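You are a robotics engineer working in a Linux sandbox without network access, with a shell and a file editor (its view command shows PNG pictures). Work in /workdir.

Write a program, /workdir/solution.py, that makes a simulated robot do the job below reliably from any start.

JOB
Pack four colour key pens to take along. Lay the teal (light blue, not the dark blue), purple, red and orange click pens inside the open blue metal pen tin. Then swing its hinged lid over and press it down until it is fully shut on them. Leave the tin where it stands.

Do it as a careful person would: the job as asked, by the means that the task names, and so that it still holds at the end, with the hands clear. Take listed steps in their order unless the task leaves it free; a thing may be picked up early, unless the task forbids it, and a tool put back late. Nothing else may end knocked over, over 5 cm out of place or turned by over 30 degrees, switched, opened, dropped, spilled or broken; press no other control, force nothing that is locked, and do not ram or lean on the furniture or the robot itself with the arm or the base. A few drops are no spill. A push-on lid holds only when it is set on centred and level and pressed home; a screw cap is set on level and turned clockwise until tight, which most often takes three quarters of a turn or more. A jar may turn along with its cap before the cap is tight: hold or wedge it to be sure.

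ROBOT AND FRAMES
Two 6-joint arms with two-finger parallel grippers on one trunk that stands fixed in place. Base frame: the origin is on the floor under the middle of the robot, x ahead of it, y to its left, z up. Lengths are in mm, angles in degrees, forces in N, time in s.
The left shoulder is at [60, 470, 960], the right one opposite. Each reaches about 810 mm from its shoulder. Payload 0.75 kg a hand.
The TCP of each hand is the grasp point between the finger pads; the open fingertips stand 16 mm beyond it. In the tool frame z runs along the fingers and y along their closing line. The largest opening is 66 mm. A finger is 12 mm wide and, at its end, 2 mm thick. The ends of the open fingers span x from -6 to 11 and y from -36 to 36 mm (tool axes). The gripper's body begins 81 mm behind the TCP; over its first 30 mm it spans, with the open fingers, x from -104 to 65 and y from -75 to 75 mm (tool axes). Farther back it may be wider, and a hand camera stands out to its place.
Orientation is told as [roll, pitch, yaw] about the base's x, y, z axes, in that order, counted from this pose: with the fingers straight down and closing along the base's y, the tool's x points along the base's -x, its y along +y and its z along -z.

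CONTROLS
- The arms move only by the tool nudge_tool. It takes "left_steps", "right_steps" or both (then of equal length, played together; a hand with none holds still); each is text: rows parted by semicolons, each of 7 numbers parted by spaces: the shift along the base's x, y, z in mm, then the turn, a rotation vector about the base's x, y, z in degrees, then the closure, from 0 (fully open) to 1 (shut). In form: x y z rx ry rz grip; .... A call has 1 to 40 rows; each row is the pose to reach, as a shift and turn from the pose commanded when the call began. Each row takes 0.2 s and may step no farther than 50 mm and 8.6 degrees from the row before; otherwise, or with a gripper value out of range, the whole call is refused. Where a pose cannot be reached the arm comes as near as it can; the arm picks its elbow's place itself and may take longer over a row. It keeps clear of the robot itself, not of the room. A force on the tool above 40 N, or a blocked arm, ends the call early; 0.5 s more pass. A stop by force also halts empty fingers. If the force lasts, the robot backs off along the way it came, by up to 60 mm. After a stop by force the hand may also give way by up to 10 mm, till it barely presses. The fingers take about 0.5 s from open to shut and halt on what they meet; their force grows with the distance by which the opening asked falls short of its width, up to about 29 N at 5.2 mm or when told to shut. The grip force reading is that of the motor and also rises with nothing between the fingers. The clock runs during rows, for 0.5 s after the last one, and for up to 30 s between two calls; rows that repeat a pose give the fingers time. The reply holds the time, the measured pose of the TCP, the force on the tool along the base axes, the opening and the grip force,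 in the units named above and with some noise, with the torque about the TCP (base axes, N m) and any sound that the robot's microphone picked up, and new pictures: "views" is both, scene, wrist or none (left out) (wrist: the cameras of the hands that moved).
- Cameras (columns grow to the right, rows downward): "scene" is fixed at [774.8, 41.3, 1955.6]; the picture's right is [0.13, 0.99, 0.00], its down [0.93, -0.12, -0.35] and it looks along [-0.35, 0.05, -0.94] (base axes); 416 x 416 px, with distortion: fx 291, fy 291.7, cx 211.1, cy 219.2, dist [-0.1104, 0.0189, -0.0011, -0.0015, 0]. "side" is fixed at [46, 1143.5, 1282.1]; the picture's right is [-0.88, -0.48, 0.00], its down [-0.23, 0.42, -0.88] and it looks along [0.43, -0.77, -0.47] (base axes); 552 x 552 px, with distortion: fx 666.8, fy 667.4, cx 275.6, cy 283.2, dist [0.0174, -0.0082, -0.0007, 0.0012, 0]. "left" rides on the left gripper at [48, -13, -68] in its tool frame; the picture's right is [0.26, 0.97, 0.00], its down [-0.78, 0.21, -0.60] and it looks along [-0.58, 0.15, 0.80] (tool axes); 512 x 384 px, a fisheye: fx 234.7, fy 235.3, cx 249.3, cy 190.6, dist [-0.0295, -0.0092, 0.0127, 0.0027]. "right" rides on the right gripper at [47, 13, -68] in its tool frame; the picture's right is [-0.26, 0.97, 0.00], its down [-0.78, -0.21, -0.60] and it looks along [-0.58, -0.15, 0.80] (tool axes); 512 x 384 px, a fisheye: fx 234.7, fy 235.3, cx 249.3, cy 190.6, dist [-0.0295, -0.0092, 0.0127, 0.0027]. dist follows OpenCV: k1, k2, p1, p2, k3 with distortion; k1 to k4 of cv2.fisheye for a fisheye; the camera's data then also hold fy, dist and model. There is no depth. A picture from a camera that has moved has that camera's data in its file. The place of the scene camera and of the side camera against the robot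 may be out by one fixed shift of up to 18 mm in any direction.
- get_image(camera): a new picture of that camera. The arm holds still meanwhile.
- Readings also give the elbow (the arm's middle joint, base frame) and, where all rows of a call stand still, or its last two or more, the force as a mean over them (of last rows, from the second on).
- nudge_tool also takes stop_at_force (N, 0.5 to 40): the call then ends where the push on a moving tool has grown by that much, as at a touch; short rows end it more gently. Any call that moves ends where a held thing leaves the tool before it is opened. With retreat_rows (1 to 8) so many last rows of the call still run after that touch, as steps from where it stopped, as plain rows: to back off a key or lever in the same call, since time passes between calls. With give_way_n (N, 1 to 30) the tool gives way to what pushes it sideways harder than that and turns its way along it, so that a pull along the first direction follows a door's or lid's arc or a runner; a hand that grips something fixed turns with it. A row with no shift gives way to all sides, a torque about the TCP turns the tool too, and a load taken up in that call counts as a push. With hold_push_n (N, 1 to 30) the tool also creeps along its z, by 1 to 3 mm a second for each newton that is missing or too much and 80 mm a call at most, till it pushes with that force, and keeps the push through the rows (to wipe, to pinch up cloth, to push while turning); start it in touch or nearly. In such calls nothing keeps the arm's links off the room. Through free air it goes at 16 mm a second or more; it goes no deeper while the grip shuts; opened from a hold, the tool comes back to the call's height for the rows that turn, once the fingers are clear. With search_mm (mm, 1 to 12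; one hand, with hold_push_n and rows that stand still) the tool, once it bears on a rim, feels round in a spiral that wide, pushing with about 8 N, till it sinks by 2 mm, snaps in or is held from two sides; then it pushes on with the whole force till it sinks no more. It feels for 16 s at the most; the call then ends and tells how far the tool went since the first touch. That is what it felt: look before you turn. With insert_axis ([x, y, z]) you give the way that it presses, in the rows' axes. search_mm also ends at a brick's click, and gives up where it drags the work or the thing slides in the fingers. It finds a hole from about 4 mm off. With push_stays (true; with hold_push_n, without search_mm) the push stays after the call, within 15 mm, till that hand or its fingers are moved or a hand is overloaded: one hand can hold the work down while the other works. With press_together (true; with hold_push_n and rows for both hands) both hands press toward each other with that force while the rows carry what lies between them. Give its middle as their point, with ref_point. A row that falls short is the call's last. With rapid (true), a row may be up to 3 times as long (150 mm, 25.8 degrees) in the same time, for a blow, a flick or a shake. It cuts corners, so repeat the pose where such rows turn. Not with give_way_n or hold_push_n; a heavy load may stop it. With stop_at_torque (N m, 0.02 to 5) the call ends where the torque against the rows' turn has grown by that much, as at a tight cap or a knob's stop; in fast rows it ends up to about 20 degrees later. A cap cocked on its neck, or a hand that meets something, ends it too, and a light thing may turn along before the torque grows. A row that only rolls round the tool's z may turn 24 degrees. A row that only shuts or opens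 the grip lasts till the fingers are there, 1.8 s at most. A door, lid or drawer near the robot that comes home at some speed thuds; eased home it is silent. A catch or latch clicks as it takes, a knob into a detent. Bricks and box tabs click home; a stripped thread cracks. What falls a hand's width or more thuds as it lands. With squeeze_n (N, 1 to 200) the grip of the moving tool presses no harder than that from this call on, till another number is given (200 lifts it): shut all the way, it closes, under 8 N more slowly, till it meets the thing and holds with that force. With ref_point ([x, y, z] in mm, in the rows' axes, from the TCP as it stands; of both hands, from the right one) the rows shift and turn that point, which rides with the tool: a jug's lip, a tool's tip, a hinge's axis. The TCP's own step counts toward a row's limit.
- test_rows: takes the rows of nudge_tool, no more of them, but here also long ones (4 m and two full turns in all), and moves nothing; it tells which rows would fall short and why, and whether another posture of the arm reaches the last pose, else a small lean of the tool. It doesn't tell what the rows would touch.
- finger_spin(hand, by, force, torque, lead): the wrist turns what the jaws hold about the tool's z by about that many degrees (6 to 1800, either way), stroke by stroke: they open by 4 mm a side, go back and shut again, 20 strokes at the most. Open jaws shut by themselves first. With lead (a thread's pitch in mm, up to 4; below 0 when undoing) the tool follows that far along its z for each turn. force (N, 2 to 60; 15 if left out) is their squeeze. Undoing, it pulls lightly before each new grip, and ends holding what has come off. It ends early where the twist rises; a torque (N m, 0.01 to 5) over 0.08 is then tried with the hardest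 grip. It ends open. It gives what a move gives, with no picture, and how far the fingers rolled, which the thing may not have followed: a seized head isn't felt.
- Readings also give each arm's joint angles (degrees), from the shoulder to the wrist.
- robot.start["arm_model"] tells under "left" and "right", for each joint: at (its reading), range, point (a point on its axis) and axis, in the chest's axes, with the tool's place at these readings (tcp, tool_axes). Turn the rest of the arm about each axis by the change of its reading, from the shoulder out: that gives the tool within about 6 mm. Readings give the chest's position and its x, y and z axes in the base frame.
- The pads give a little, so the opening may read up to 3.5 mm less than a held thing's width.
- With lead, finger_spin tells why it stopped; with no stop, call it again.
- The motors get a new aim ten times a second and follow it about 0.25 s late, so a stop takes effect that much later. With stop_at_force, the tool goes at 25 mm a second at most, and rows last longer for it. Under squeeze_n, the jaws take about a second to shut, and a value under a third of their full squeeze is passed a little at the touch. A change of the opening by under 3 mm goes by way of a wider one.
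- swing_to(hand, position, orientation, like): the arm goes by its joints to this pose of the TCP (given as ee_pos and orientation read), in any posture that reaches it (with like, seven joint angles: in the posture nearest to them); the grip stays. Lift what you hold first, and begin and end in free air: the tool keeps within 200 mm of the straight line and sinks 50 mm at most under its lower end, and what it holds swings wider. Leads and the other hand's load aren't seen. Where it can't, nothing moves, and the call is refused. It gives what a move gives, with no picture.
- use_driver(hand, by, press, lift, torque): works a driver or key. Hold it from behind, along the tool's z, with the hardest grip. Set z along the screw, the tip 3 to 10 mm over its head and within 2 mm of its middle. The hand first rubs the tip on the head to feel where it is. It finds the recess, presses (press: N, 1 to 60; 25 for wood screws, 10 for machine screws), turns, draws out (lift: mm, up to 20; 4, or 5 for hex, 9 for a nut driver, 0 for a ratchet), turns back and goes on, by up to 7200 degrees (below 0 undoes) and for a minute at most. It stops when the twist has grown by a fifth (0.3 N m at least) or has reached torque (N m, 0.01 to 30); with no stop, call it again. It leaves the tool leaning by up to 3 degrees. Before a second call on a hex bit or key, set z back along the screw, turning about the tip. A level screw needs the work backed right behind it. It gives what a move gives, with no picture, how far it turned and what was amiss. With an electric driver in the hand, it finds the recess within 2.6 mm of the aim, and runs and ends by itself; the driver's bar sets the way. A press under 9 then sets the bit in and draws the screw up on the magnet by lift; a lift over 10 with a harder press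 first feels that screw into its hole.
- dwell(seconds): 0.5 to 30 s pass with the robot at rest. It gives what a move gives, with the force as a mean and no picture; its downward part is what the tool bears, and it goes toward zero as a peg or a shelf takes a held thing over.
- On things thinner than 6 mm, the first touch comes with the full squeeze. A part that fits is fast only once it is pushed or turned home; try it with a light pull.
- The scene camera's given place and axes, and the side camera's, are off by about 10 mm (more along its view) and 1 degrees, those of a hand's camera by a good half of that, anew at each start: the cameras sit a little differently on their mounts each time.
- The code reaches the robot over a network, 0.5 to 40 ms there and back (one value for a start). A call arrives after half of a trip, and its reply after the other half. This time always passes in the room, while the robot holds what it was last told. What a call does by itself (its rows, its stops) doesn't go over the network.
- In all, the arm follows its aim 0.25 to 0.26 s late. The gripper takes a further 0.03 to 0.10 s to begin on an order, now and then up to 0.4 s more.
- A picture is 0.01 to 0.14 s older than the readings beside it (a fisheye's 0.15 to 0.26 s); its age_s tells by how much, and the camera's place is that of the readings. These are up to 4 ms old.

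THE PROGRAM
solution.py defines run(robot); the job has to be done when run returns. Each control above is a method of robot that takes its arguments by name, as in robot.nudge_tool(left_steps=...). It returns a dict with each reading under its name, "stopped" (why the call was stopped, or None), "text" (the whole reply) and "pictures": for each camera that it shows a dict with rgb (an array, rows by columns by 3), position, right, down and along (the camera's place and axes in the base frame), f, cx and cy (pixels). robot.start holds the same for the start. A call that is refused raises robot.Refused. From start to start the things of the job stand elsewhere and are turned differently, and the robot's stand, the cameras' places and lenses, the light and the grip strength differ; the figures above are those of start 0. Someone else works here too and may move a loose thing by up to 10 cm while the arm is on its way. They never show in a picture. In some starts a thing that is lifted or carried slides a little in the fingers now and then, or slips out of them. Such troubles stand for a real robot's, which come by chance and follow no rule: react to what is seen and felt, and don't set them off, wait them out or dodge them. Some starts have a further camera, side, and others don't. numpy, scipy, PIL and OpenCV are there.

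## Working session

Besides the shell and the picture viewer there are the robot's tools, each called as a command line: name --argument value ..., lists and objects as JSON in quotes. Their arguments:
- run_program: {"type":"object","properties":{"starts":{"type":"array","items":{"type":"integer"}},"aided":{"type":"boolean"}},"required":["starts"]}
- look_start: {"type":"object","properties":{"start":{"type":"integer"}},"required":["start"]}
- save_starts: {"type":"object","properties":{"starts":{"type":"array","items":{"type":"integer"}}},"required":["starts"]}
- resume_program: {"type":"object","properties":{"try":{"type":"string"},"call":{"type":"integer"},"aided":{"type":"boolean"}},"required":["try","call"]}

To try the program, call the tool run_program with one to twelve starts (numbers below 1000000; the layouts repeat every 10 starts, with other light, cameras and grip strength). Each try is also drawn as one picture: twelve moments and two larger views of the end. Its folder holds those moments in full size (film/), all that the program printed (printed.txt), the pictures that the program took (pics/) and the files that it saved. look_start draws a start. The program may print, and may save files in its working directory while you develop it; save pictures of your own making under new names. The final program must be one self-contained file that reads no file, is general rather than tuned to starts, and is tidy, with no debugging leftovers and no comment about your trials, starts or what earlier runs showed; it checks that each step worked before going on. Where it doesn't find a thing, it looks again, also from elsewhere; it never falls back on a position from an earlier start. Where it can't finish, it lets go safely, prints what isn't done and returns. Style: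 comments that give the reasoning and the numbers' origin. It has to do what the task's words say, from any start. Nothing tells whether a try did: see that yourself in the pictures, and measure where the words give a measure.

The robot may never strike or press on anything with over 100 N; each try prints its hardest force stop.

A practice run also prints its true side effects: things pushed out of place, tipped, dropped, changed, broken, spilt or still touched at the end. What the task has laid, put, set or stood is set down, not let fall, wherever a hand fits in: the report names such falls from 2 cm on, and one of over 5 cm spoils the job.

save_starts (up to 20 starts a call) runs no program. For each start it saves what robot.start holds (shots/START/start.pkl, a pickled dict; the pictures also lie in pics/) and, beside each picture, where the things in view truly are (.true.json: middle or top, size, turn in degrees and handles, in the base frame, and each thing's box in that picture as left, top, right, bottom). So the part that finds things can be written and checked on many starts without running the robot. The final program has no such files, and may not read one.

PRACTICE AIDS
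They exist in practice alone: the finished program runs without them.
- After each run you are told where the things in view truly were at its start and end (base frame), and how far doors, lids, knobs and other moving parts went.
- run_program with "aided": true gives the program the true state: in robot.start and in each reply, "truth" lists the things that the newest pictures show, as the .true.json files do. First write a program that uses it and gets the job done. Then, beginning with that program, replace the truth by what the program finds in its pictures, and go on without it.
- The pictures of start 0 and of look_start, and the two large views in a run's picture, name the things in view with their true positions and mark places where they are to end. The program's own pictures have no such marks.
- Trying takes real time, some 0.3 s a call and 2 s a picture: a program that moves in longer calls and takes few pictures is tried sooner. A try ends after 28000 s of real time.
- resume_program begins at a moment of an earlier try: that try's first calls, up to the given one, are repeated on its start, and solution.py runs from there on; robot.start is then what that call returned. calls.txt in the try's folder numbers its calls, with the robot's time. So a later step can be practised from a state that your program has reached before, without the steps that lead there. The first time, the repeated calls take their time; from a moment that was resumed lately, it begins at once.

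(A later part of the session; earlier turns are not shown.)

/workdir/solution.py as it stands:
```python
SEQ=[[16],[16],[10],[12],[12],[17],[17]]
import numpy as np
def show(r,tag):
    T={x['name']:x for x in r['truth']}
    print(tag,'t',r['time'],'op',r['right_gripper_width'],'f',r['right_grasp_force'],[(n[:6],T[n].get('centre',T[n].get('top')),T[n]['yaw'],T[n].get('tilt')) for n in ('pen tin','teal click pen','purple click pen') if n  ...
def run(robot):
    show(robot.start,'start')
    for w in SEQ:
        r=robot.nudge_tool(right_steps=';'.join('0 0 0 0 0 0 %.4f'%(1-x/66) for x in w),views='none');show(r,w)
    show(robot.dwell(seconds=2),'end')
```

```bash
cd /workdir; ls; wc -l src/*; cat build.sh devtail.py; cat src/10_geometry.py src/20_calibration.py
```

```text
an2.py
ba0.py
build.sh
cal004.pkl
collect.py
collect2.py
dev.py
devtail.py
exp1.py
exp2.py
gauge004.pkl
kin0.py
lagfit.py
lagfit2.py
lib0.py
mont.py
mv.py
pics
runs
sc.py
shots
sm.py
solution.py
src
start0
summ.py
t1.py
t10.py
t11.py
t12.py
t2.py
t3.py
t4.py
t5.py
t6.py
t7.py
t8.py
t9.py
tr.py
tr2.py
v
  144 src/10_geometry.py
  225 src/20_calibration.py
  303 src/30_things.py
  162 src/40_arm.py
  139 src/50_plans.py
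  280 src/60_job.py
 1253 total
cd /workdir; cat src/*.py devtail.py > solution.py; python3 -c "import solution"


# ==== development wrapper ====
import pickle as _pk, time as _tm, traceback as _tb
class _Log:
    def __init__(s, robot):
        s._r = robot; s.start = robot.start; s.Refused = robot.Refused; s.log = [("start", {}, robot.start)]
    def __getattr__(s, n):
        f = getattr(s._r, n)
        def g(**k):
            r = f(**k); s.log.append((n, k, r))
            if r.get("stopped"): print("   [stop]", len(s.log) - 1, r["stopped"][:90])
            for line in r.get("text", "").split("\n"):
                if "sound" in line or "heard" in line: dbg("   [sound]", len(s.log) - 1, line)
            return r
        return g
_run = run
def run(robot):
    L = _Log(robot); t = _tm.time()
    globals()["_L"] = L
    try: _run(L)
    finally:
        _pk.dump(L.log, open("log.pkl", "wb"))
        print("real %.0f s cpu %.0f s calls %d" % (_tm.time() - t, _tm.process_time(), len(L.log)))
_Job = Job
class Job(_Job):
    def __init__(s, robot):
        _Job.__init__(s, robot); globals()["_J"] = s
_run2 = run
def run(robot):
    try: _run2(robot)
    finally:
        if "_J" in globals() and _J.arm: _pk.dump(_J.arm.calibration.x, open("cal.pkl", "wb"))
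np.set_printoptions(precision=1, suppress=True, linewidth=200)
def dbg(*a):
    with open("dbg.txt", "a") as f: _print("[%d]" % (len(_L.log) - 1), *a, file=f)
_print = print
def print(*a): dbg("PRINT", *a); _print(*a)
import cv2
import numpy as np
from scipy import ndimage
from scipy.spatial.transform import Rotation

# ---------------------------------------------------------------- geometry

UP = np.array([0.0, 0.0, 1.0])
TOOL_DOWN = np.diag([-1.0, 1.0, -1.0])      # tool axes at orientation [0, 0, 0]
TIP = np.array([0.0, 0.0, 16.0])            # the fingertips, from the TCP in tool axes
FULL_OPENING = 66.0
DESK = 760.0                                # desk top; the calibration refers all heights to it


def turn(rotvec):
    return Rotation.from_rotvec(rotvec, degrees=True).as_matrix()


def rotvec(matrix):
    return Rotation.from_matrix(matrix).as_rotvec(degrees=True)


def heading(yaw):
    """Level unit vector at this yaw."""
    return np.array([np.cos(np.radians(yaw)), np.sin(np.radians(yaw)), 0.0])


def yaw_of(vector):
    return float(np.degrees(np.arctan2(vector[1], vector[0])))


def wrap(angle, period=360.0):
    return (angle + period / 2) % period - period / 2


class Pose:
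    """A place p and axes R (columns)."""

    def __init__(self, p, R):
        self.p, self.R = np.array(p, float), np.array(R, float)

    def __matmul__(self, other):
        return Pose(self.p + self.R @ other.p, self.R @ other.R)

    def inverse(self):
        return Pose(-self.R.T @ self.p, self.R.T)

    def shifted(self, by):
        return Pose(self.p + by, self.R)

    def outward(self, points):
        return np.asarray(points, float) @ self.R.T + self.p

    def inward(self, points):
        return (np.asarray(points, float) - self.p) @ self.R


class Lens:
    """Maps between directions in a camera's axes (right, down, along) and pixels."""

    def __init__(self, picture):
        self.f = np.array([picture["f"], picture.get("fy", picture["f"])], float)
        self.c = np.array([picture["cx"], picture["cy"]], float)
        self.k = np.array(picture.get("dist", np.zeros(5)), float)
        self.fisheye = picture.get("model") == "fisheye"

    def _spread(self, angle):
        a2, k = angle * angle, self.k
        return 1 + a2 * (k[0] + a2 * (k[1] + a2 * (k[2] + a2 * k[3])))

    def pixels(self, points):
        x, y, z = points[..., 0], points[..., 1], points[..., 2]
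        if self.fisheye:
            r = np.hypot(x, y) + 1e-9
            angle = np.arctan2(r, z)
            gain = angle * self._spread(angle) / r
            return np.stack([x * gain, y * gain], -1) * self.f + self.c
        # The polynomial folds back far outside the picture, so the radius is capped there.
        z = np.maximum(z, np.hypot(x, y) / 1.6 + 1e-9)
        x, y = x / z, y / z
        r2 = x * x + y * y
        k1, k2, p1, p2, k3 = self.k
        gain = 1 + r2 * (k1 + r2 * (k2 + r2 * k3))
        return np.stack([x * gain + 2 * p1 * x * y + p2 * (r2 + 2 * x * x),
                         y * gain + 2 * p2 * x * y + p1 * (r2 + 2 * y * y)], -1) * self.f + self.c

    def rays(self, pixels):
        d = (np.asarray(pixels, float) - self.c) / self.f
        if self.fisheye:
            r = np.linalg.norm(d, axis=-1) + 1e-12
            angle = r
            for _ in range(10):
                angle = r / self._spread(angle)
            return np.concatenate([d * (np.sin(angle) / r)[..., None], np.cos(angle)[..., None]], -1)
        d = cv2.undistortPoints(d.reshape(-1, 1, 2), np.eye(3), self.k).reshape(d.shape)
        d = np.concatenate([d, np.ones(d.shape[:-1] + (1,))], -1)
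        return d / np.linalg.norm(d, axis=-1, keepdims=True)


def camera_pose(picture):
    """The camera's pose as given, with its rounded axes made orthogonal again."""
    u, _, vt = np.linalg.svd(np.array([picture["right"], picture["down"], picture["along"]], float).T)
    return Pose(picture["position"], u @ vt)


class Chain:
    """The arm's six joints as robot.start describes them. Poses are those of the fingertips."""

    def __init__(self, start, hand):
        model = start["arm_model"][hand]
        self.used = [i for i, axis in enumerate(model["axis"]) if np.linalg.norm(axis) > 0.5]
        chest = Pose(start["chest position"], np.array(start["chest axes"]).T)
        self.at = np.array(model["at"])[self.used]
        self.limits = np.array(model["range"])[self.used]
        axes = np.array(model["axis"])[self.used] @ chest.R.T
        self.axes = axes / np.linalg.norm(axes, axis=1, keepdims=True)
        self.points = chest.outward(np.array(model["point"])[self.used])
        tool = Rotation.from_matrix(np.array(model["tool_axes"]).T).as_matrix()
        self.tips = chest @ Pose(model["tcp"], tool) @ Pose(TIP, np.eye(3))
        self.shoulder = self.points[1]

    def forward(self, q):
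        """The fingertips' pose, and each joint's axis and a point on it."""
        R, t = np.eye(3), np.zeros(3)
        axes, points = [], []
        for axis, point, step in zip(self.axes, self.points, turn(self.axes * (q - self.at)[:, None])):
            axes.append(R @ axis)
            points.append(R @ point + t)
            R = R @ step
            t = points[-1] - R @ point
        return Pose(t, R) @ self.tips, np.array(axes), np.array(points)

    def solve(self, pose, q):
        """Joint angles for a pose, by damped Newton steps from q; None if it is out of reach."""
        q = np.array(q, float)
        for _ in range(40):
            now, axes, points = self.forward(q)
            miss = np.r_[pose.p - now.p, 4 * rotvec(pose.R @ now.R.T)]
            if np.abs(miss).max() < 0.02:
                return q
            J = np.r_[np.radians(np.cross(axes, now.p - points)).T, 4 * axes.T]
            step = np.linalg.solve(J.T @ J + 0.002 * np.eye(6), J.T @ miss)
            q += step / max(1.0, np.abs(step).max() / 25)
        return None


# ---------------------------------------------------------------- pictures

class View:
    """A picture with the pose that it was taken from. For a hand camera, q holds the joints."""

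    def __init__(self, picture, q=None, opening=None):
        self.rgb = np.asarray(picture["rgb"], np.float32)
        self.lens = Lens(picture)
        self.pose = camera_pose(picture)
        self.q, self.opening = q, opening
        height, width = self.rgb.shape[:2]
        self.usable = np.ones((height, width), np.float32)
        if self.lens.fisheye:
            # The fisheye's picture is a disc of about 1.1 f in radius, with a dark border.
            v, u = np.mgrid[:height, :width]
            self.usable *= np.hypot(u - width / 2, v - height / 2) < 1.05 * self.lens.f[0]

    def pixels(self, points):
        return self.lens.pixels(self.pose.inward(points))

    def on_plane(self, pixels, z):
        rays = self.lens.rays(pixels) @ self.pose.R.T
        return self.pose.p + rays * ((z - self.pose.p[2]) / np.minimum(rays[..., 2], -1e-3))[..., None]

    def sample(self, layer, points):
        """A per-pixel layer read out where a 2-D array of points appears; 0 outside the picture."""
        uv = self.pixels(points).astype(np.float32)
        return cv2.remap(layer, uv[..., 0], uv[..., 1], cv2.INTER_LINEAR)

    def covered(self, points):
        """A mask of the pixels within the outline of these points."""
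        mask = np.zeros_like(self.usable)
        cv2.fillConvexPoly(mask, cv2.convexHull(np.round(self.pixels(points)).astype(np.int32)), 1.0)
        return mask

    def pixel_size(self, points):
        """How many mm of a level surface one pixel covers there, in its longer direction."""
        distance = np.linalg.norm(points - self.pose.p, axis=-1)
        drop = np.maximum(self.pose.p[2] - points[..., 2], 1.0)
        return distance * (distance / drop if self.lens.fisheye else 1.0) / self.lens.f[0]


def grid(origin, first, second, a, b):
    """The points origin + a[i] * first + b[j] * second."""
    return origin + np.multiply.outer(a, first)[:, None] + np.multiply.outer(b, second)[None]


def masked_blur(values, mask, sigma):
    return cv2.GaussianBlur(values * mask, (0, 0), sigma) / (cv2.GaussianBlur(mask, (0, 0), sigma) + 1e-4)


def is_wood(rgb):
    """The desk is a strong orange-brown; the floor is a much paler brown and fails the blue test."""
    r, g, b = np.moveaxis(cv2.GaussianBlur(rgb, (0, 0), 1.0), -1, 0)
    return (r > 35) & (b < 0.52 * r) & (g < 0.85 * r) & (g > 0.27 * r)


# ---------------------------------------------------------------- calibration

FINGER_CORNER = np.array([8.0, 34.0, 0.0])  # open fingertip's corner on the camera's side, from the tips' middle


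def finger_corners(views, mount):
    """Pixels of both open fingertips' corners, or None. The fingers are the part that is
    colourless in every picture, while the desk moves behind them."""
    colour = np.percentile([v.rgb.max(-1) - v.rgb.min(-1) for v in views], 70, axis=0).astype(np.float32)
    lens, found = views[0].lens, []
    for side in (1, -1):
        corner = FINGER_CORNER * [1, side, 1]
        expected, ahead = lens.pixels(mount.inward([corner, corner + [1.0, -0.6 * side, 0.6]]))
        ahead = (ahead - expected) / np.linalg.norm(ahead - expected)
        # The mount is off by about 6 mm, or 15 px at the fingertips: search three times as far.
        steps = np.arange(-45, 45, 0.25)
        uv = grid(expected, ahead, np.array([-ahead[1], ahead[0]]), steps, steps).astype(np.float32)
        patch = cv2.remap(colour, uv[..., 0], uv[..., 1], cv2.INTER_CUBIC)
        dark, bright = np.percentile(patch, [2, 80])
        labels, count = ndimage.label(patch < dark + 0.45 * (bright - dark))
        if count == 0 or bright < dark + 20:
            return None
        rows, columns = np.nonzero(labels == 1 + np.argmax(np.bincount(labels.ravel())[1:]))
        if rows.max() >= len(steps) - 2:
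            return None
        front = rows >= rows.max() - 1
        found.append(uv[rows[front], columns[front]].mean(0))
    return np.array(found)


def grain_map(view, points):
    """The desk's fine grain as seen from above, and where it is to be trusted."""
    wood = cv2.erode((is_wood(view.rgb) * view.usable).astype(np.float32), np.ones((5, 5)))
    mask = ((view.sample(wood, points) > 0.99) & (view.pixel_size(points) < 3.2)).astype(np.float32)
    shade = view.sample(np.log(0.5 * view.rgb[..., 0] + view.rgb[..., 1] + 10), points)
    return (masked_blur(shade, mask, 1.0) - masked_blur(shade, mask, 5.0)) * mask, mask


def match_grain(first, second, reach, half=15):
    """Cells (i, j) of the first grain map and where the same patch of grain lies in the second."""
    box = (2 * half + 1, 2 * half + 1)
    filled_1, filled_2 = cv2.boxFilter(first[1], -1, box), cv2.boxFilter(second[1], -1, box)
    margin = half + reach
    candidates = (filled_1 > 0.9) & (filled_2 > 0.6)
    pairs = []
    for i, j in margin + 14 * np.argwhere(candidates[margin:-margin:14, margin:-margin:14]):
        score = cv2.matchTemplate(second[0][i - margin:i + margin + 1, j - margin:j + margin + 1],
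                                  first[0][i - half:i + half + 1, j - half:j + half + 1], cv2.TM_CCORR_NORMED)
        score *= filled_2[i - reach:i + reach + 1, j - reach:j + reach + 1] > 0.8
        a, b = np.unravel_index(np.argmax(score), score.shape)
        w = score[max(a - 1, 0):a + 2, max(b - 1, 0):b + 2].astype(float)
        if w.shape != (3, 3) or w[1, 1] < 0.55 or w.min() <= 0:
            continue
        # A paraboloid through the peak gives the fraction of a cell.
        mixed = (w[2, 2] + w[0, 0] - w[0, 2] - w[2, 0]) / 4
        bend = np.array([[w[2, 1] + w[0, 1] - 2 * w[1, 1], mixed], [mixed, w[1, 2] + w[1, 0] - 2 * w[1, 1]]])
        if np.linalg.det(bend) > 1e-6:
            part = -np.linalg.solve(bend, [(w[2, 1] - w[0, 1]) / 2, (w[1, 2] - w[1, 0]) / 2])
            if np.abs(part).max() < 1:
                pairs.append([i, j, i + a - reach + part[0], j + b - reach + part[1]])
    if len(pairs) < 8:
        return np.zeros((0, 4))
    # Two views of one plane differ by a homography; false matches and raised things do not fit it.
    pairs = np.array(pairs)
    _, fits = cv2.findHomography(pairs[:, :2], pairs[:, 2:], cv2.RANSAC, 1.5)
    return pairs[fits.ravel() > 0] if fits is not None and fits.sum() >= 8 else np.zeros((0, 4))


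class Calibration:
    """Where the fingertips and the hand camera truly are, given the motors' readings.

    The readings are off by some degrees, mostly through a fixed offset of each joint. These
    offsets, the sag under gravity, the height above the desk and the camera's mount are fitted
    so that the desk's grain lies in one place in all pictures and the fingertips appear where
    they are seen. The first joint's offset only turns the whole picture of the world, so it is left out.
    """

    # Expected size of each unknown: 5 joint offsets (deg), 3 sags (deg per m of lever), height (mm),
    # the mount's shift (mm) and turn (deg), and the fingertips' shift on the hand (mm).
    SPREAD = np.array([2, 2, 4, 4, 4, 1, 1, 1, 20, 6, 6, 6, 1, 1, 1, 0.7, 0.7, 0.3])

    def __init__(self, chain, given_mount):
        self.chain, self.given_mount = chain, given_mount
        self.x = np.zeros(len(self.SPREAD))

    def mount(self, x=None):
        x = self.x if x is None else x
        return Pose(self.given_mount.p + x[9:12], turn(x[12:15]) @ self.given_mount.R)

    def tips(self, q, x=None):
        x = self.x if x is None else x
        read, axes, points = self.chain.forward(q)
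        offset = np.r_[0, x[:5]]
        # Shoulder, elbow and wrist sag in step with the hand's lever about their axes.
        levers = np.sum(np.cross(read.p - 100 * read.R[:, 2] - points, -UP) * axes, axis=1) / 1000
        offset[[1, 2, 4]] += x[5:8] * levers[[1, 2, 4]]
        true = self.chain.forward(q + offset)[0]
        return true.shifted(x[8] * UP + true.R @ x[15:18])

    def camera(self, q, x=None):
        return self.tips(q, x) @ self.mount(x)

    def joints_for(self, pose, q):
        """The motor angles that put the true fingertips at this pose, or None."""
        for _ in range(3):
            q = self.chain.solve(pose @ self.tips(q).inverse() @ self.chain.forward(q)[0], q)
            if q is None:
                break
        return q

    def fit(self, views, corners):
        """Fit to pictures of the desk; returns how many grain matches agree with the result."""
        cell, agreeing = 1.5, 0
        for view in views:
            view.pose = self.camera(view.q)
        middle = np.mean([v.pose.p for v in views], axis=0)
        steps = cell * np.arange(-330, 330)
        points = grid(np.r_[middle[:2], DESK], np.eye(3)[0], np.eye(3)[1], steps, steps)
        # 6 degrees of error shift the desk by up to 60 mm between two pictures; later rounds search less far.
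        for reach in (40, 10, 4):
            maps = [grain_map(view, points) for view in views]
            matches = []
            for i in range(1, len(views)):
                shared = [np.sum(maps[i][1] * maps[j][1]) for j in range(i)]
                for j in np.argsort(shared)[::-1][:3 if reach > 10 else 5]:
                    pairs = match_grain(maps[i], maps[j], reach)
                    if len(pairs):
                        places = [points[0, 0] + cell * np.c_[cells, np.zeros(len(cells))]
                                  for cells in (pairs[:, :2], pairs[:, 2:])]
                        matches.append((i, j, views[i].pose.inward(places[0]), views[j].pose.inward(places[1])))
            if not matches:
                return 0
            agreeing = self._adjust(views, matches, corners)
            for view in views:
                view.pose = self.camera(view.q)
        return agreeing

    def _adjust(self, views, matches, corners):
        """Gauss-Newton with weights that shut out matches which stay far off."""
        lens = views[0].lens

        def misses(x):
            cameras = [self.camera(view.q, x) for view in views]
            grain = []
            for i, j, *rays in matches:
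                hits, distances = [], []
                for camera, ray in zip((cameras[i], cameras[j]), rays):
                    ray = ray @ camera.R.T
                    ray *= ((DESK - camera.p[2]) / ray[:, 2])[:, None]
                    hits.append((camera.p + ray)[:, :2])
                    distances.append(np.linalg.norm(ray, axis=1))
                grain.append((hits[0] - hits[1]) * (lens.f[0] / np.hypot(*distances))[:, None])   # in pixels
            fingers = np.zeros(4)
            if corners is not None:
                seen = lens.pixels(self.mount(x).inward([FINGER_CORNER, FINGER_CORNER * [1, -1, 1]]))
                fingers = 5 * (seen - corners).ravel()
            return np.r_[np.concatenate(grain).ravel(), fingers, x / self.SPREAD]

        count = 2 * sum(len(m[2]) for m in matches)
        for tolerance in (20, 10, 5, 2.5, 1.2, 0.8, 0.8):
            miss = misses(self.x)
            J = np.stack([misses(self.x + 0.001 * e) - miss for e in np.eye(len(self.x))], 1) / 0.001
            weight = np.ones(len(miss))
            weight[:count] = 1 / (1 + (miss[:count] / tolerance) ** 2)
            self.x = self.x - np.linalg.solve(J.T @ (J * weight[:, None]), J.T @ (weight * miss))
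        return int(np.sum(np.hypot(*misses(self.x)[:count].reshape(-1, 2).T) < 1.0))
```

```bash
cd /workdir; cat src/30_things.py
```

```text
# ---------------------------------------------------------------- the hand's shape

# Measured from pictures of the hand. Each row: height above the fingertips, the finger's x range,
# and its inner and outer face counted from half the opening. The fingers are wedges.
FINGER = np.array([[0, -3, 8, 0, 1.5], [45, -21, 19, 4, 24], [62, -27, 29, 6, 28], [94, -27, 29, 6, 28]], float)
# Boxes (x, y, height ranges): the rail that the fingers run on, the housing ahead, the hand camera, the wrist.
BODY = [((-24, 24), (-77, 77), (94, 124)), ((-110, -40), (-24, 24), (112, 160)),
        ((24, 68), (-28, 28), (82, 116)), ((-36, 36), (-36, 36), (116, 220))]


def box_points(ranges, spacing=11.0):
    """Points on the surface of a box."""
    axes = [np.linspace(low, high, int(np.ceil((high - low) / spacing)) + 1) for low, high in ranges]
    points = np.stack(np.meshgrid(*axes, indexing="ij"), -1).reshape(-1, 3)
    return points[np.isin(np.arange(len(points)), np.nonzero((points[:, :, None] == ranges).any((1, 2))))]


BODY_POINTS = np.concatenate([box_points(np.array(box, float)) for box in BODY]) * [1, 1, -1]


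def finger_points(opening, side):
    """Points on one finger, in the axes of the fingertips' pose."""
    heights = np.r_[0:45:2.5, 45:95:7]
    x0, x1, inner, outer = (np.interp(heights, FINGER[:, 0], FINGER[:, k]) for k in range(1, 5))
    return np.concatenate([np.c_[x0 + part * (x1 - x0), side * (opening / 2 + face), -heights]
                           for part in np.linspace(0, 1, 5) for face in (inner, outer)])


def hand_points(opening):
    return np.concatenate([finger_points(opening, 1), finger_points(opening, -1), BODY_POINTS])


def hide_fingers(view, mount):
    for side in (1, -1):
        view.usable *= 1 - view.covered(view.pose.outward(mount.inward(finger_points(view.opening, side))))
    view.usable = cv2.erode(view.usable, np.ones((3, 3)))


def box_distance(points, low, high):
    """The least distance from the points to an upright box; 0 inside it."""
    return float(np.linalg.norm(np.maximum(np.maximum(low - points, points - high), 0), axis=-1).min())


def climb(score, x, steps):
    """Raise a score by trying each number up and down, in ever finer steps."""
    x = np.array(x, float)
    best = score(x)
    for step in steps:
        for _ in range(40):
            before = best
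            for move in np.r_[np.diag(step), -np.diag(step)]:
                value = score(x + move) if move.any() else best
                if value > best:
                    best, x = value, x + move
            if best == before:
                break
    return x, best


# ---------------------------------------------------------------- the tin

# The tin's axes: origin on the desk under its middle, x along it, y toward the hinge.
# Its sizes are fitted to its outline in pictures; the walls are about 2 mm thick.
TIN_HALF = np.array([95.0, 37.5, 24.5])     # half length, half width, height
TIN_CORNER = 8.0
INSIDE_HALF = np.array([92.5, 35.0])
FLOOR = 4.0
HINGE = np.array([0.0, 39.0, 25.0])
LID_LOW, LID_HIGH = np.array([-96.0, -77.0, -8.0]), np.array([96.0, -4.0, 1.0])   # the shut lid, from the hinge
LID_OPEN = 115.0


class Tin:
    def __init__(self, x, y, yaw, lid=LID_OPEN, agreement=0.0):
        self.numbers = np.array([x, y, yaw, lid], float)
        self.yaw, self.lid, self.agreement = yaw, lid, agreement
        self.frame = Pose([x, y, DESK], turn(yaw * UP))
        self.lid_frame = self.frame @ Pose(HINGE, turn([-lid, 0, 0]))

    def solids(self):
        """Corner points of the body and of the lid."""
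        corners = np.array([(TIN_HALF[:2] - TIN_CORNER) * np.sign(heading(a)[:2]) + TIN_CORNER * heading(a)[:2]
                            for a in np.arange(7.5, 360, 25.0)])
        body = np.concatenate([np.c_[corners, np.full(len(corners), z)] for z in (0, TIN_HALF[2])])
        lid = np.stack(np.meshgrid(*zip(LID_LOW, LID_HIGH)), -1).reshape(-1, 3)
        return self.frame.outward(body), self.lid_frame.outward(lid)

    def lid_distance(self, points):
        return box_distance(self.lid_frame.inward(points), LID_LOW, LID_HIGH)

    def distance(self, points):
        return min(self.lid_distance(points), box_distance(self.frame.inward(points), TIN_HALF * [-1, -1, 0], TIN_HALF))

    def wall_distance(self, points):
        """How far points in or over the tin stay from its two long walls."""
        _, y, z = self.frame.inward(points).T
        return float(np.hypot(np.maximum(INSIDE_HALF[1] - abs(y), 0), np.maximum(z - TIN_HALF[2], 0)).min())

    def mouth(self):
        return self.frame.outward(box_points(np.array([[-1, 1], [-1, 1], [1, 1]]) * np.r_[INSIDE_HALF, TIN_HALF[2]][:, None]))

    def with_lid(self, lid):
        return Tin(*self.numbers[:3], lid, self.agreement)

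    def holds(self, point):
        return bool(np.all(abs(self.frame.inward(point)[:2]) < TIN_HALF[:2]))


def tin_evidence(view):
    """+1 where a pixel is blue, -1 where it is brown, 0 where it is grey or hidden. Halfway between
    the tin's blue and the desk's brown, blue is a little under red, so the zero lies there."""
    r, _, b = np.moveaxis(view.rgb, -1, 0)
    blue = np.clip(1.2 + (b - r) / (b + r + 10) / 0.12, -1, 1)
    return (blue * np.clip((view.rgb.max(-1) - view.rgb.min(-1) - 8) / 10, 0, 1) * view.usable).astype(np.float32)


def blue_patches(view):
    """Blue patches on the desk that are large enough for the tin: (area in mm^2, middle), largest first.
    The tin has at least 1.4 times as much blue as red; the robot's grey reaches 1.3 in bluish light."""
    r, g, b = np.moveaxis(cv2.GaussianBlur(view.rgb, (0, 0), 1.0), -1, 0)
    blue = (b > 1.3 * r) & (b > r + 14) & (g > r + 0.3 * (b - r)) & (view.usable > 0)
    labels, count = ndimage.label(ndimage.binary_closing(blue, iterations=2))
    wood, patches = (is_wood(view.rgb) * view.usable).astype(np.float32), []
    for label in 1 + np.nonzero(np.bincount(labels.ravel(), minlength=count + 1)[1:] > 60)[0]:
        rows, columns = np.nonzero(labels == label)
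        points = view.on_plane(np.c_[columns, rows], DESK + 35)
        middle, hull = points.mean(0), cv2.convexHull(points[:, :2].astype(np.float32))
        around = view.sample(wood, middle + np.array([[130 * heading(a) for a in range(0, 360, 5)]]))
        if 3000 < cv2.contourArea(hull) < 90000 and min(cv2.minAreaRect(hull)[1]) > 35 and around.mean() > 0.15:
            patches.append((cv2.contourArea(hull), middle))
    return sorted(patches, key=lambda patch: -patch[0])


class Outline:
    """Scores a guess of the tin by the blue that its outline holds in some views."""

    def __init__(self, views, around, cell):
        steps = np.arange(-260, 260, cell)
        self.points = grid(np.r_[around[:2], DESK + TIN_HALF[2]], np.eye(3)[0], np.eye(3)[1], steps, steps)
        self.cell, self.eyes = cell, [view.pose.p for view in views]
        # Cells count by the pixels that they are made of, up to one pixel per mm.
        self.maps = [view.sample(tin_evidence(view), self.points)
                     * np.minimum(1, view.pixel_size(self.points) ** -2.0).astype(np.float32) for view in views]

    def masks(self, tin):
        solids = tin.solids()
        for eye in self.eyes:
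            mask = np.zeros(self.points.shape[:2], np.uint8)
            for solid in solids:
                drop = np.maximum(eye[2] - solid[:, 2], 10.0)
                cast = eye + (solid - eye) * ((eye[2] - self.points[0, 0, 2]) / drop)[:, None]
                cells = (cast - self.points[0, 0])[:, 1::-1] / self.cell
                cv2.fillConvexPoly(mask, cv2.convexHull(np.round(16 * cells).astype(np.int32)), 1, cv2.LINE_8, 4)
            yield mask

    def score(self, numbers):
        return sum(cv2.mean(m, mask)[0] * cv2.countNonZero(mask) for m, mask in zip(self.maps, self.masks(Tin(*numbers))))

    def agreement(self, numbers):
        """The share of blue within the outline, against brown within it and blue just outside it."""
        good = bad = 0.0
        size = 2 * int(12 / self.cell) + 1
        for m, mask in zip(self.maps, self.masks(Tin(*numbers))):
            inside, around = m[mask > 0], m[cv2.dilate(mask, np.ones((size, size))) > mask]
            good += inside[inside > 0].sum()
            bad += around[around > 0].sum() - inside[inside < 0].sum()
        return good / (good + bad + 300 / self.cell ** 2)


def refine_tin(views, tin, free_lid=False):
    """The tin near a guess that is right to some millimetres."""
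    outline = Outline(views, tin.frame.p, 0.7)
    # Red and orange pens in the tin would count as desk, so brown within its rim is let pass.
    mouth = np.all(abs(tin.frame.inward(outline.points)[..., :2]) < INSIDE_HALF - 2, axis=-1)
    for evidence in outline.maps:
        evidence[mouth & (evidence < 0)] = 0
    step = np.array([1, 1, 0.7, 1.5 * free_lid])
    numbers, _ = climb(outline.score, tin.numbers, [2 * step, 0.6 * step, 0.25 * step])
    return Tin(*numbers, outline.agreement(numbers))


def find_tin(views, around, lids=(LID_OPEN,)):
    """The tin within some centimetres of a place, at any turn."""
    outline = Outline(views, around, 4.0)
    step = np.array([1, 1, 0.6, 0])
    guesses = [climb(outline.score, [around[0], around[1], yaw, lid], [16 * step, 6 * step, 2 * step])
               for yaw in range(0, 360, 30) for lid in lids]
    return refine_tin(views, Tin(*max(guesses, key=lambda guess: guess[1])[0]), free_lid=len(lids) > 1)


# ---------------------------------------------------------------- the pens

COLOURS = ("teal", "purple", "red", "orange")
PEN_RADIUS = 5.0
# Along a pen, from its middle toward its point (measured in pictures): the coloured barrel, the
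# part of it under the silver clip, the dark grey grip, and both ends.
BARREL, CLIP, GRIP, PEN_HALF = (-63, 32), (-63, -19), (32, 62), 72.5


class Pen:
    def __init__(self, middle, yaw, quality=1.0, pixel=1.0):
        self.middle, self.yaw, self.along = np.array(middle, float), yaw, heading(yaw)
        self.quality, self.pixel = quality, pixel

    def points(self):
        return self.middle + np.outer(np.linspace(-PEN_HALF, PEN_HALF, 19), self.along)


def pen_layers(view, colour, within=None):
    """Per pixel: the barrel's colour, the grip's grey, the clip's silver, and whether it is in view.
    A mask may confine the colour to a part of the picture that shows no desk."""
    hue, saturation, value = np.moveaxis(cv2.cvtColor(view.rgb / 255, cv2.COLOR_RGB2HSV), -1, 0)
    # Measured hues: teal 201-210, the tin 208 but far paler, the dark blue pen 230-237,
    # purple 250-256, red 357-5, the desk 18-26, orange 21-28.
    if colour == "teal":
        barrel = (abs(hue - 201) < 16) & (saturation > 0.62)
    elif colour == "purple":
        barrel = (abs(hue - 264) < 20) & (saturation > 0.42)
    elif colour == "red":
        barrel = (abs(wrap(hue - 353)) < 14) & (saturation > 0.5)
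    elif within is not None:
        barrel = (abs(hue - 23) < 11) & (saturation > 0.55)
    else:
        # Orange has the desk's hue, but is at least 1.8 times as bright as the wood around it.
        wood = (is_wood(view.rgb) * view.usable).astype(np.float32)
        usual = np.median(value[wood > 0]) if wood.any() else 0.4
        plain = wood * (value < 1.6 * usual)
        around = (cv2.GaussianBlur(value * plain, (0, 0), 12) + 0.1 * usual) / (cv2.GaussianBlur(plain, (0, 0), 12) + 0.1)
        barrel = (abs(hue - 23) < 11) & (saturation > 0.62) & (value > 1.42 * around)
    barrel &= (value > 0.15) & (True if within is None else within > 0)
    grey = (saturation < 0.4) & (value < 0.5)
    silver = (saturation < 0.45) & (value > 0.35)
    return np.dstack([barrel, grey, silver, np.ones_like(grey)]).astype(np.float32) * view.usable[..., None]


def slide_pen(view, layers, origin, along, across, shifts):
    """Fit the pen's pattern along a line: the best shift of its middle from the origin, and the
    share of the pattern that is seen there (what is hidden counts neither for nor against)."""
    steps = np.arange(-190.0, 191.0)
    strip = view.sample(layers, grid(origin, along, across, steps, np.arange(-14.0, 15.0)))
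    barrel, grey, silver, seen = np.moveaxis(strip[:, 11:18].mean(1), -1, 0)
    barrel = np.minimum(1, 2 * np.maximum(barrel, strip[:, 9:20, 0].mean(1)))
    # Colour on both sides means a broad thing such as the tin, not a pen.
    broad = np.minimum(strip[:, :5, 0].mean(1), strip[:, -5:, 0].mean(1))
    zones = [((CLIP[1], BARREL[1]), 2 * np.minimum(1, barrel + 0.4 * silver) - seen - 3 * broad),
             (CLIP, 2 * np.minimum(1, barrel + 0.8 * silver) - seen - 3 * broad),
             (GRIP, 2 * np.minimum(1, 1.3 * grey) - seen - barrel),
             ((BARREL[0] - 22, BARREL[0] - 2), -2 * barrel), ((GRIP[1], GRIP[1] + 20), -2 * barrel)]
    total = np.zeros(len(shifts))
    for (low, high), evidence in zones:
        summed = np.r_[0, np.cumsum(evidence)]
        total += summed[shifts + high + 190] - summed[shifts + low + 190]
    best = np.nonzero(total > total.max() - 0.5)[0]
    return float(np.mean(shifts[best])), float(total.max() / (GRIP[1] - BARREL[0]))


def find_pens(view, colour, z, within=None):
    """All that looks like a pen of this colour with its axis at height z, the best first."""
    layers = pen_layers(view, colour, within)
    labels, count = ndimage.label(cv2.dilate(layers[..., 0], np.ones((3, 3))) > 0)
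    rows, columns = np.nonzero(layers[..., 0])
    if len(rows) == 0:
        return []
    points, labels = view.on_plane(np.c_[columns, rows], z), labels[rows, columns]
    sizes = view.pixel_size(points)
    pens = []
    for label in np.nonzero(np.bincount(labels[sizes < 4.5], minlength=count + 1) >= 12)[0]:
        chosen = (labels == label) & (sizes < 4.5)
        for _ in range(3):
            # Highlights and the clip break the barrel up: gather what lies on the same line.
            middle = np.average(points[chosen], axis=0, weights=sizes[chosen] ** 2)
            along = np.linalg.svd((points[chosen] - middle) * sizes[chosen, None], full_matrices=False)[2][0]
            across = np.cross(UP, along)
            chosen = (abs((points - middle) @ across) < 7) & (abs((points - middle) @ along) < 75)
            if chosen.sum() < 12:
                break
        else:
            fits = [(*slide_pen(view, layers, middle, sign * along, across, np.arange(-60, 61)), sign) for sign in (1, -1)]
            shift, quality, sign = max(fits, key=lambda fit: fit[1])
            if quality > 0.4:
                pen = Pen(middle + shift * sign * along, yaw_of(sign * along), quality, float(np.median(sizes[chosen])))
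                pens.append(centre_pen(view, layers, pen))
    return sorted(pens, key=lambda pen: -pen.quality)


def centre_pen(view, layers, pen):
    """Lay the axis through the bare barrel and the grip; the clip stands proud and would skew it."""
    across, offsets = np.cross(UP, pen.along), np.arange(-9.0, 9.1, 0.5)
    sides = []
    for layer, (low, high) in ((0, (CLIP[1] + 2, BARREL[1] - 2)), (1, (GRIP[0] + 2, GRIP[1] - 4))):
        strip = view.sample(layers, grid(pen.middle, pen.along, across, np.arange(low, high, 1.0), offsets))
        profile = strip[..., layer].mean(0)
        # A grip that is partly hidden or lies against more grey has no clear middle.
        if strip[..., 3].mean() < 0.95 or not 4 < 0.5 * profile.sum() < 13:
            break
        sides.append(((low + high) / 2, profile @ offsets / profile.sum()))
    if not sides:
        return pen
    slope = (sides[1][1] - sides[0][1]) / (sides[1][0] - sides[0][0]) if len(sides) == 2 else 0.0
    # The barrel's own line is as good a guess of the turn as this short baseline, so they share it.
    return Pen(pen.middle + sides[0][1] * across, pen.yaw + np.degrees(slope) / 2, pen.quality, pen.pixel)
```

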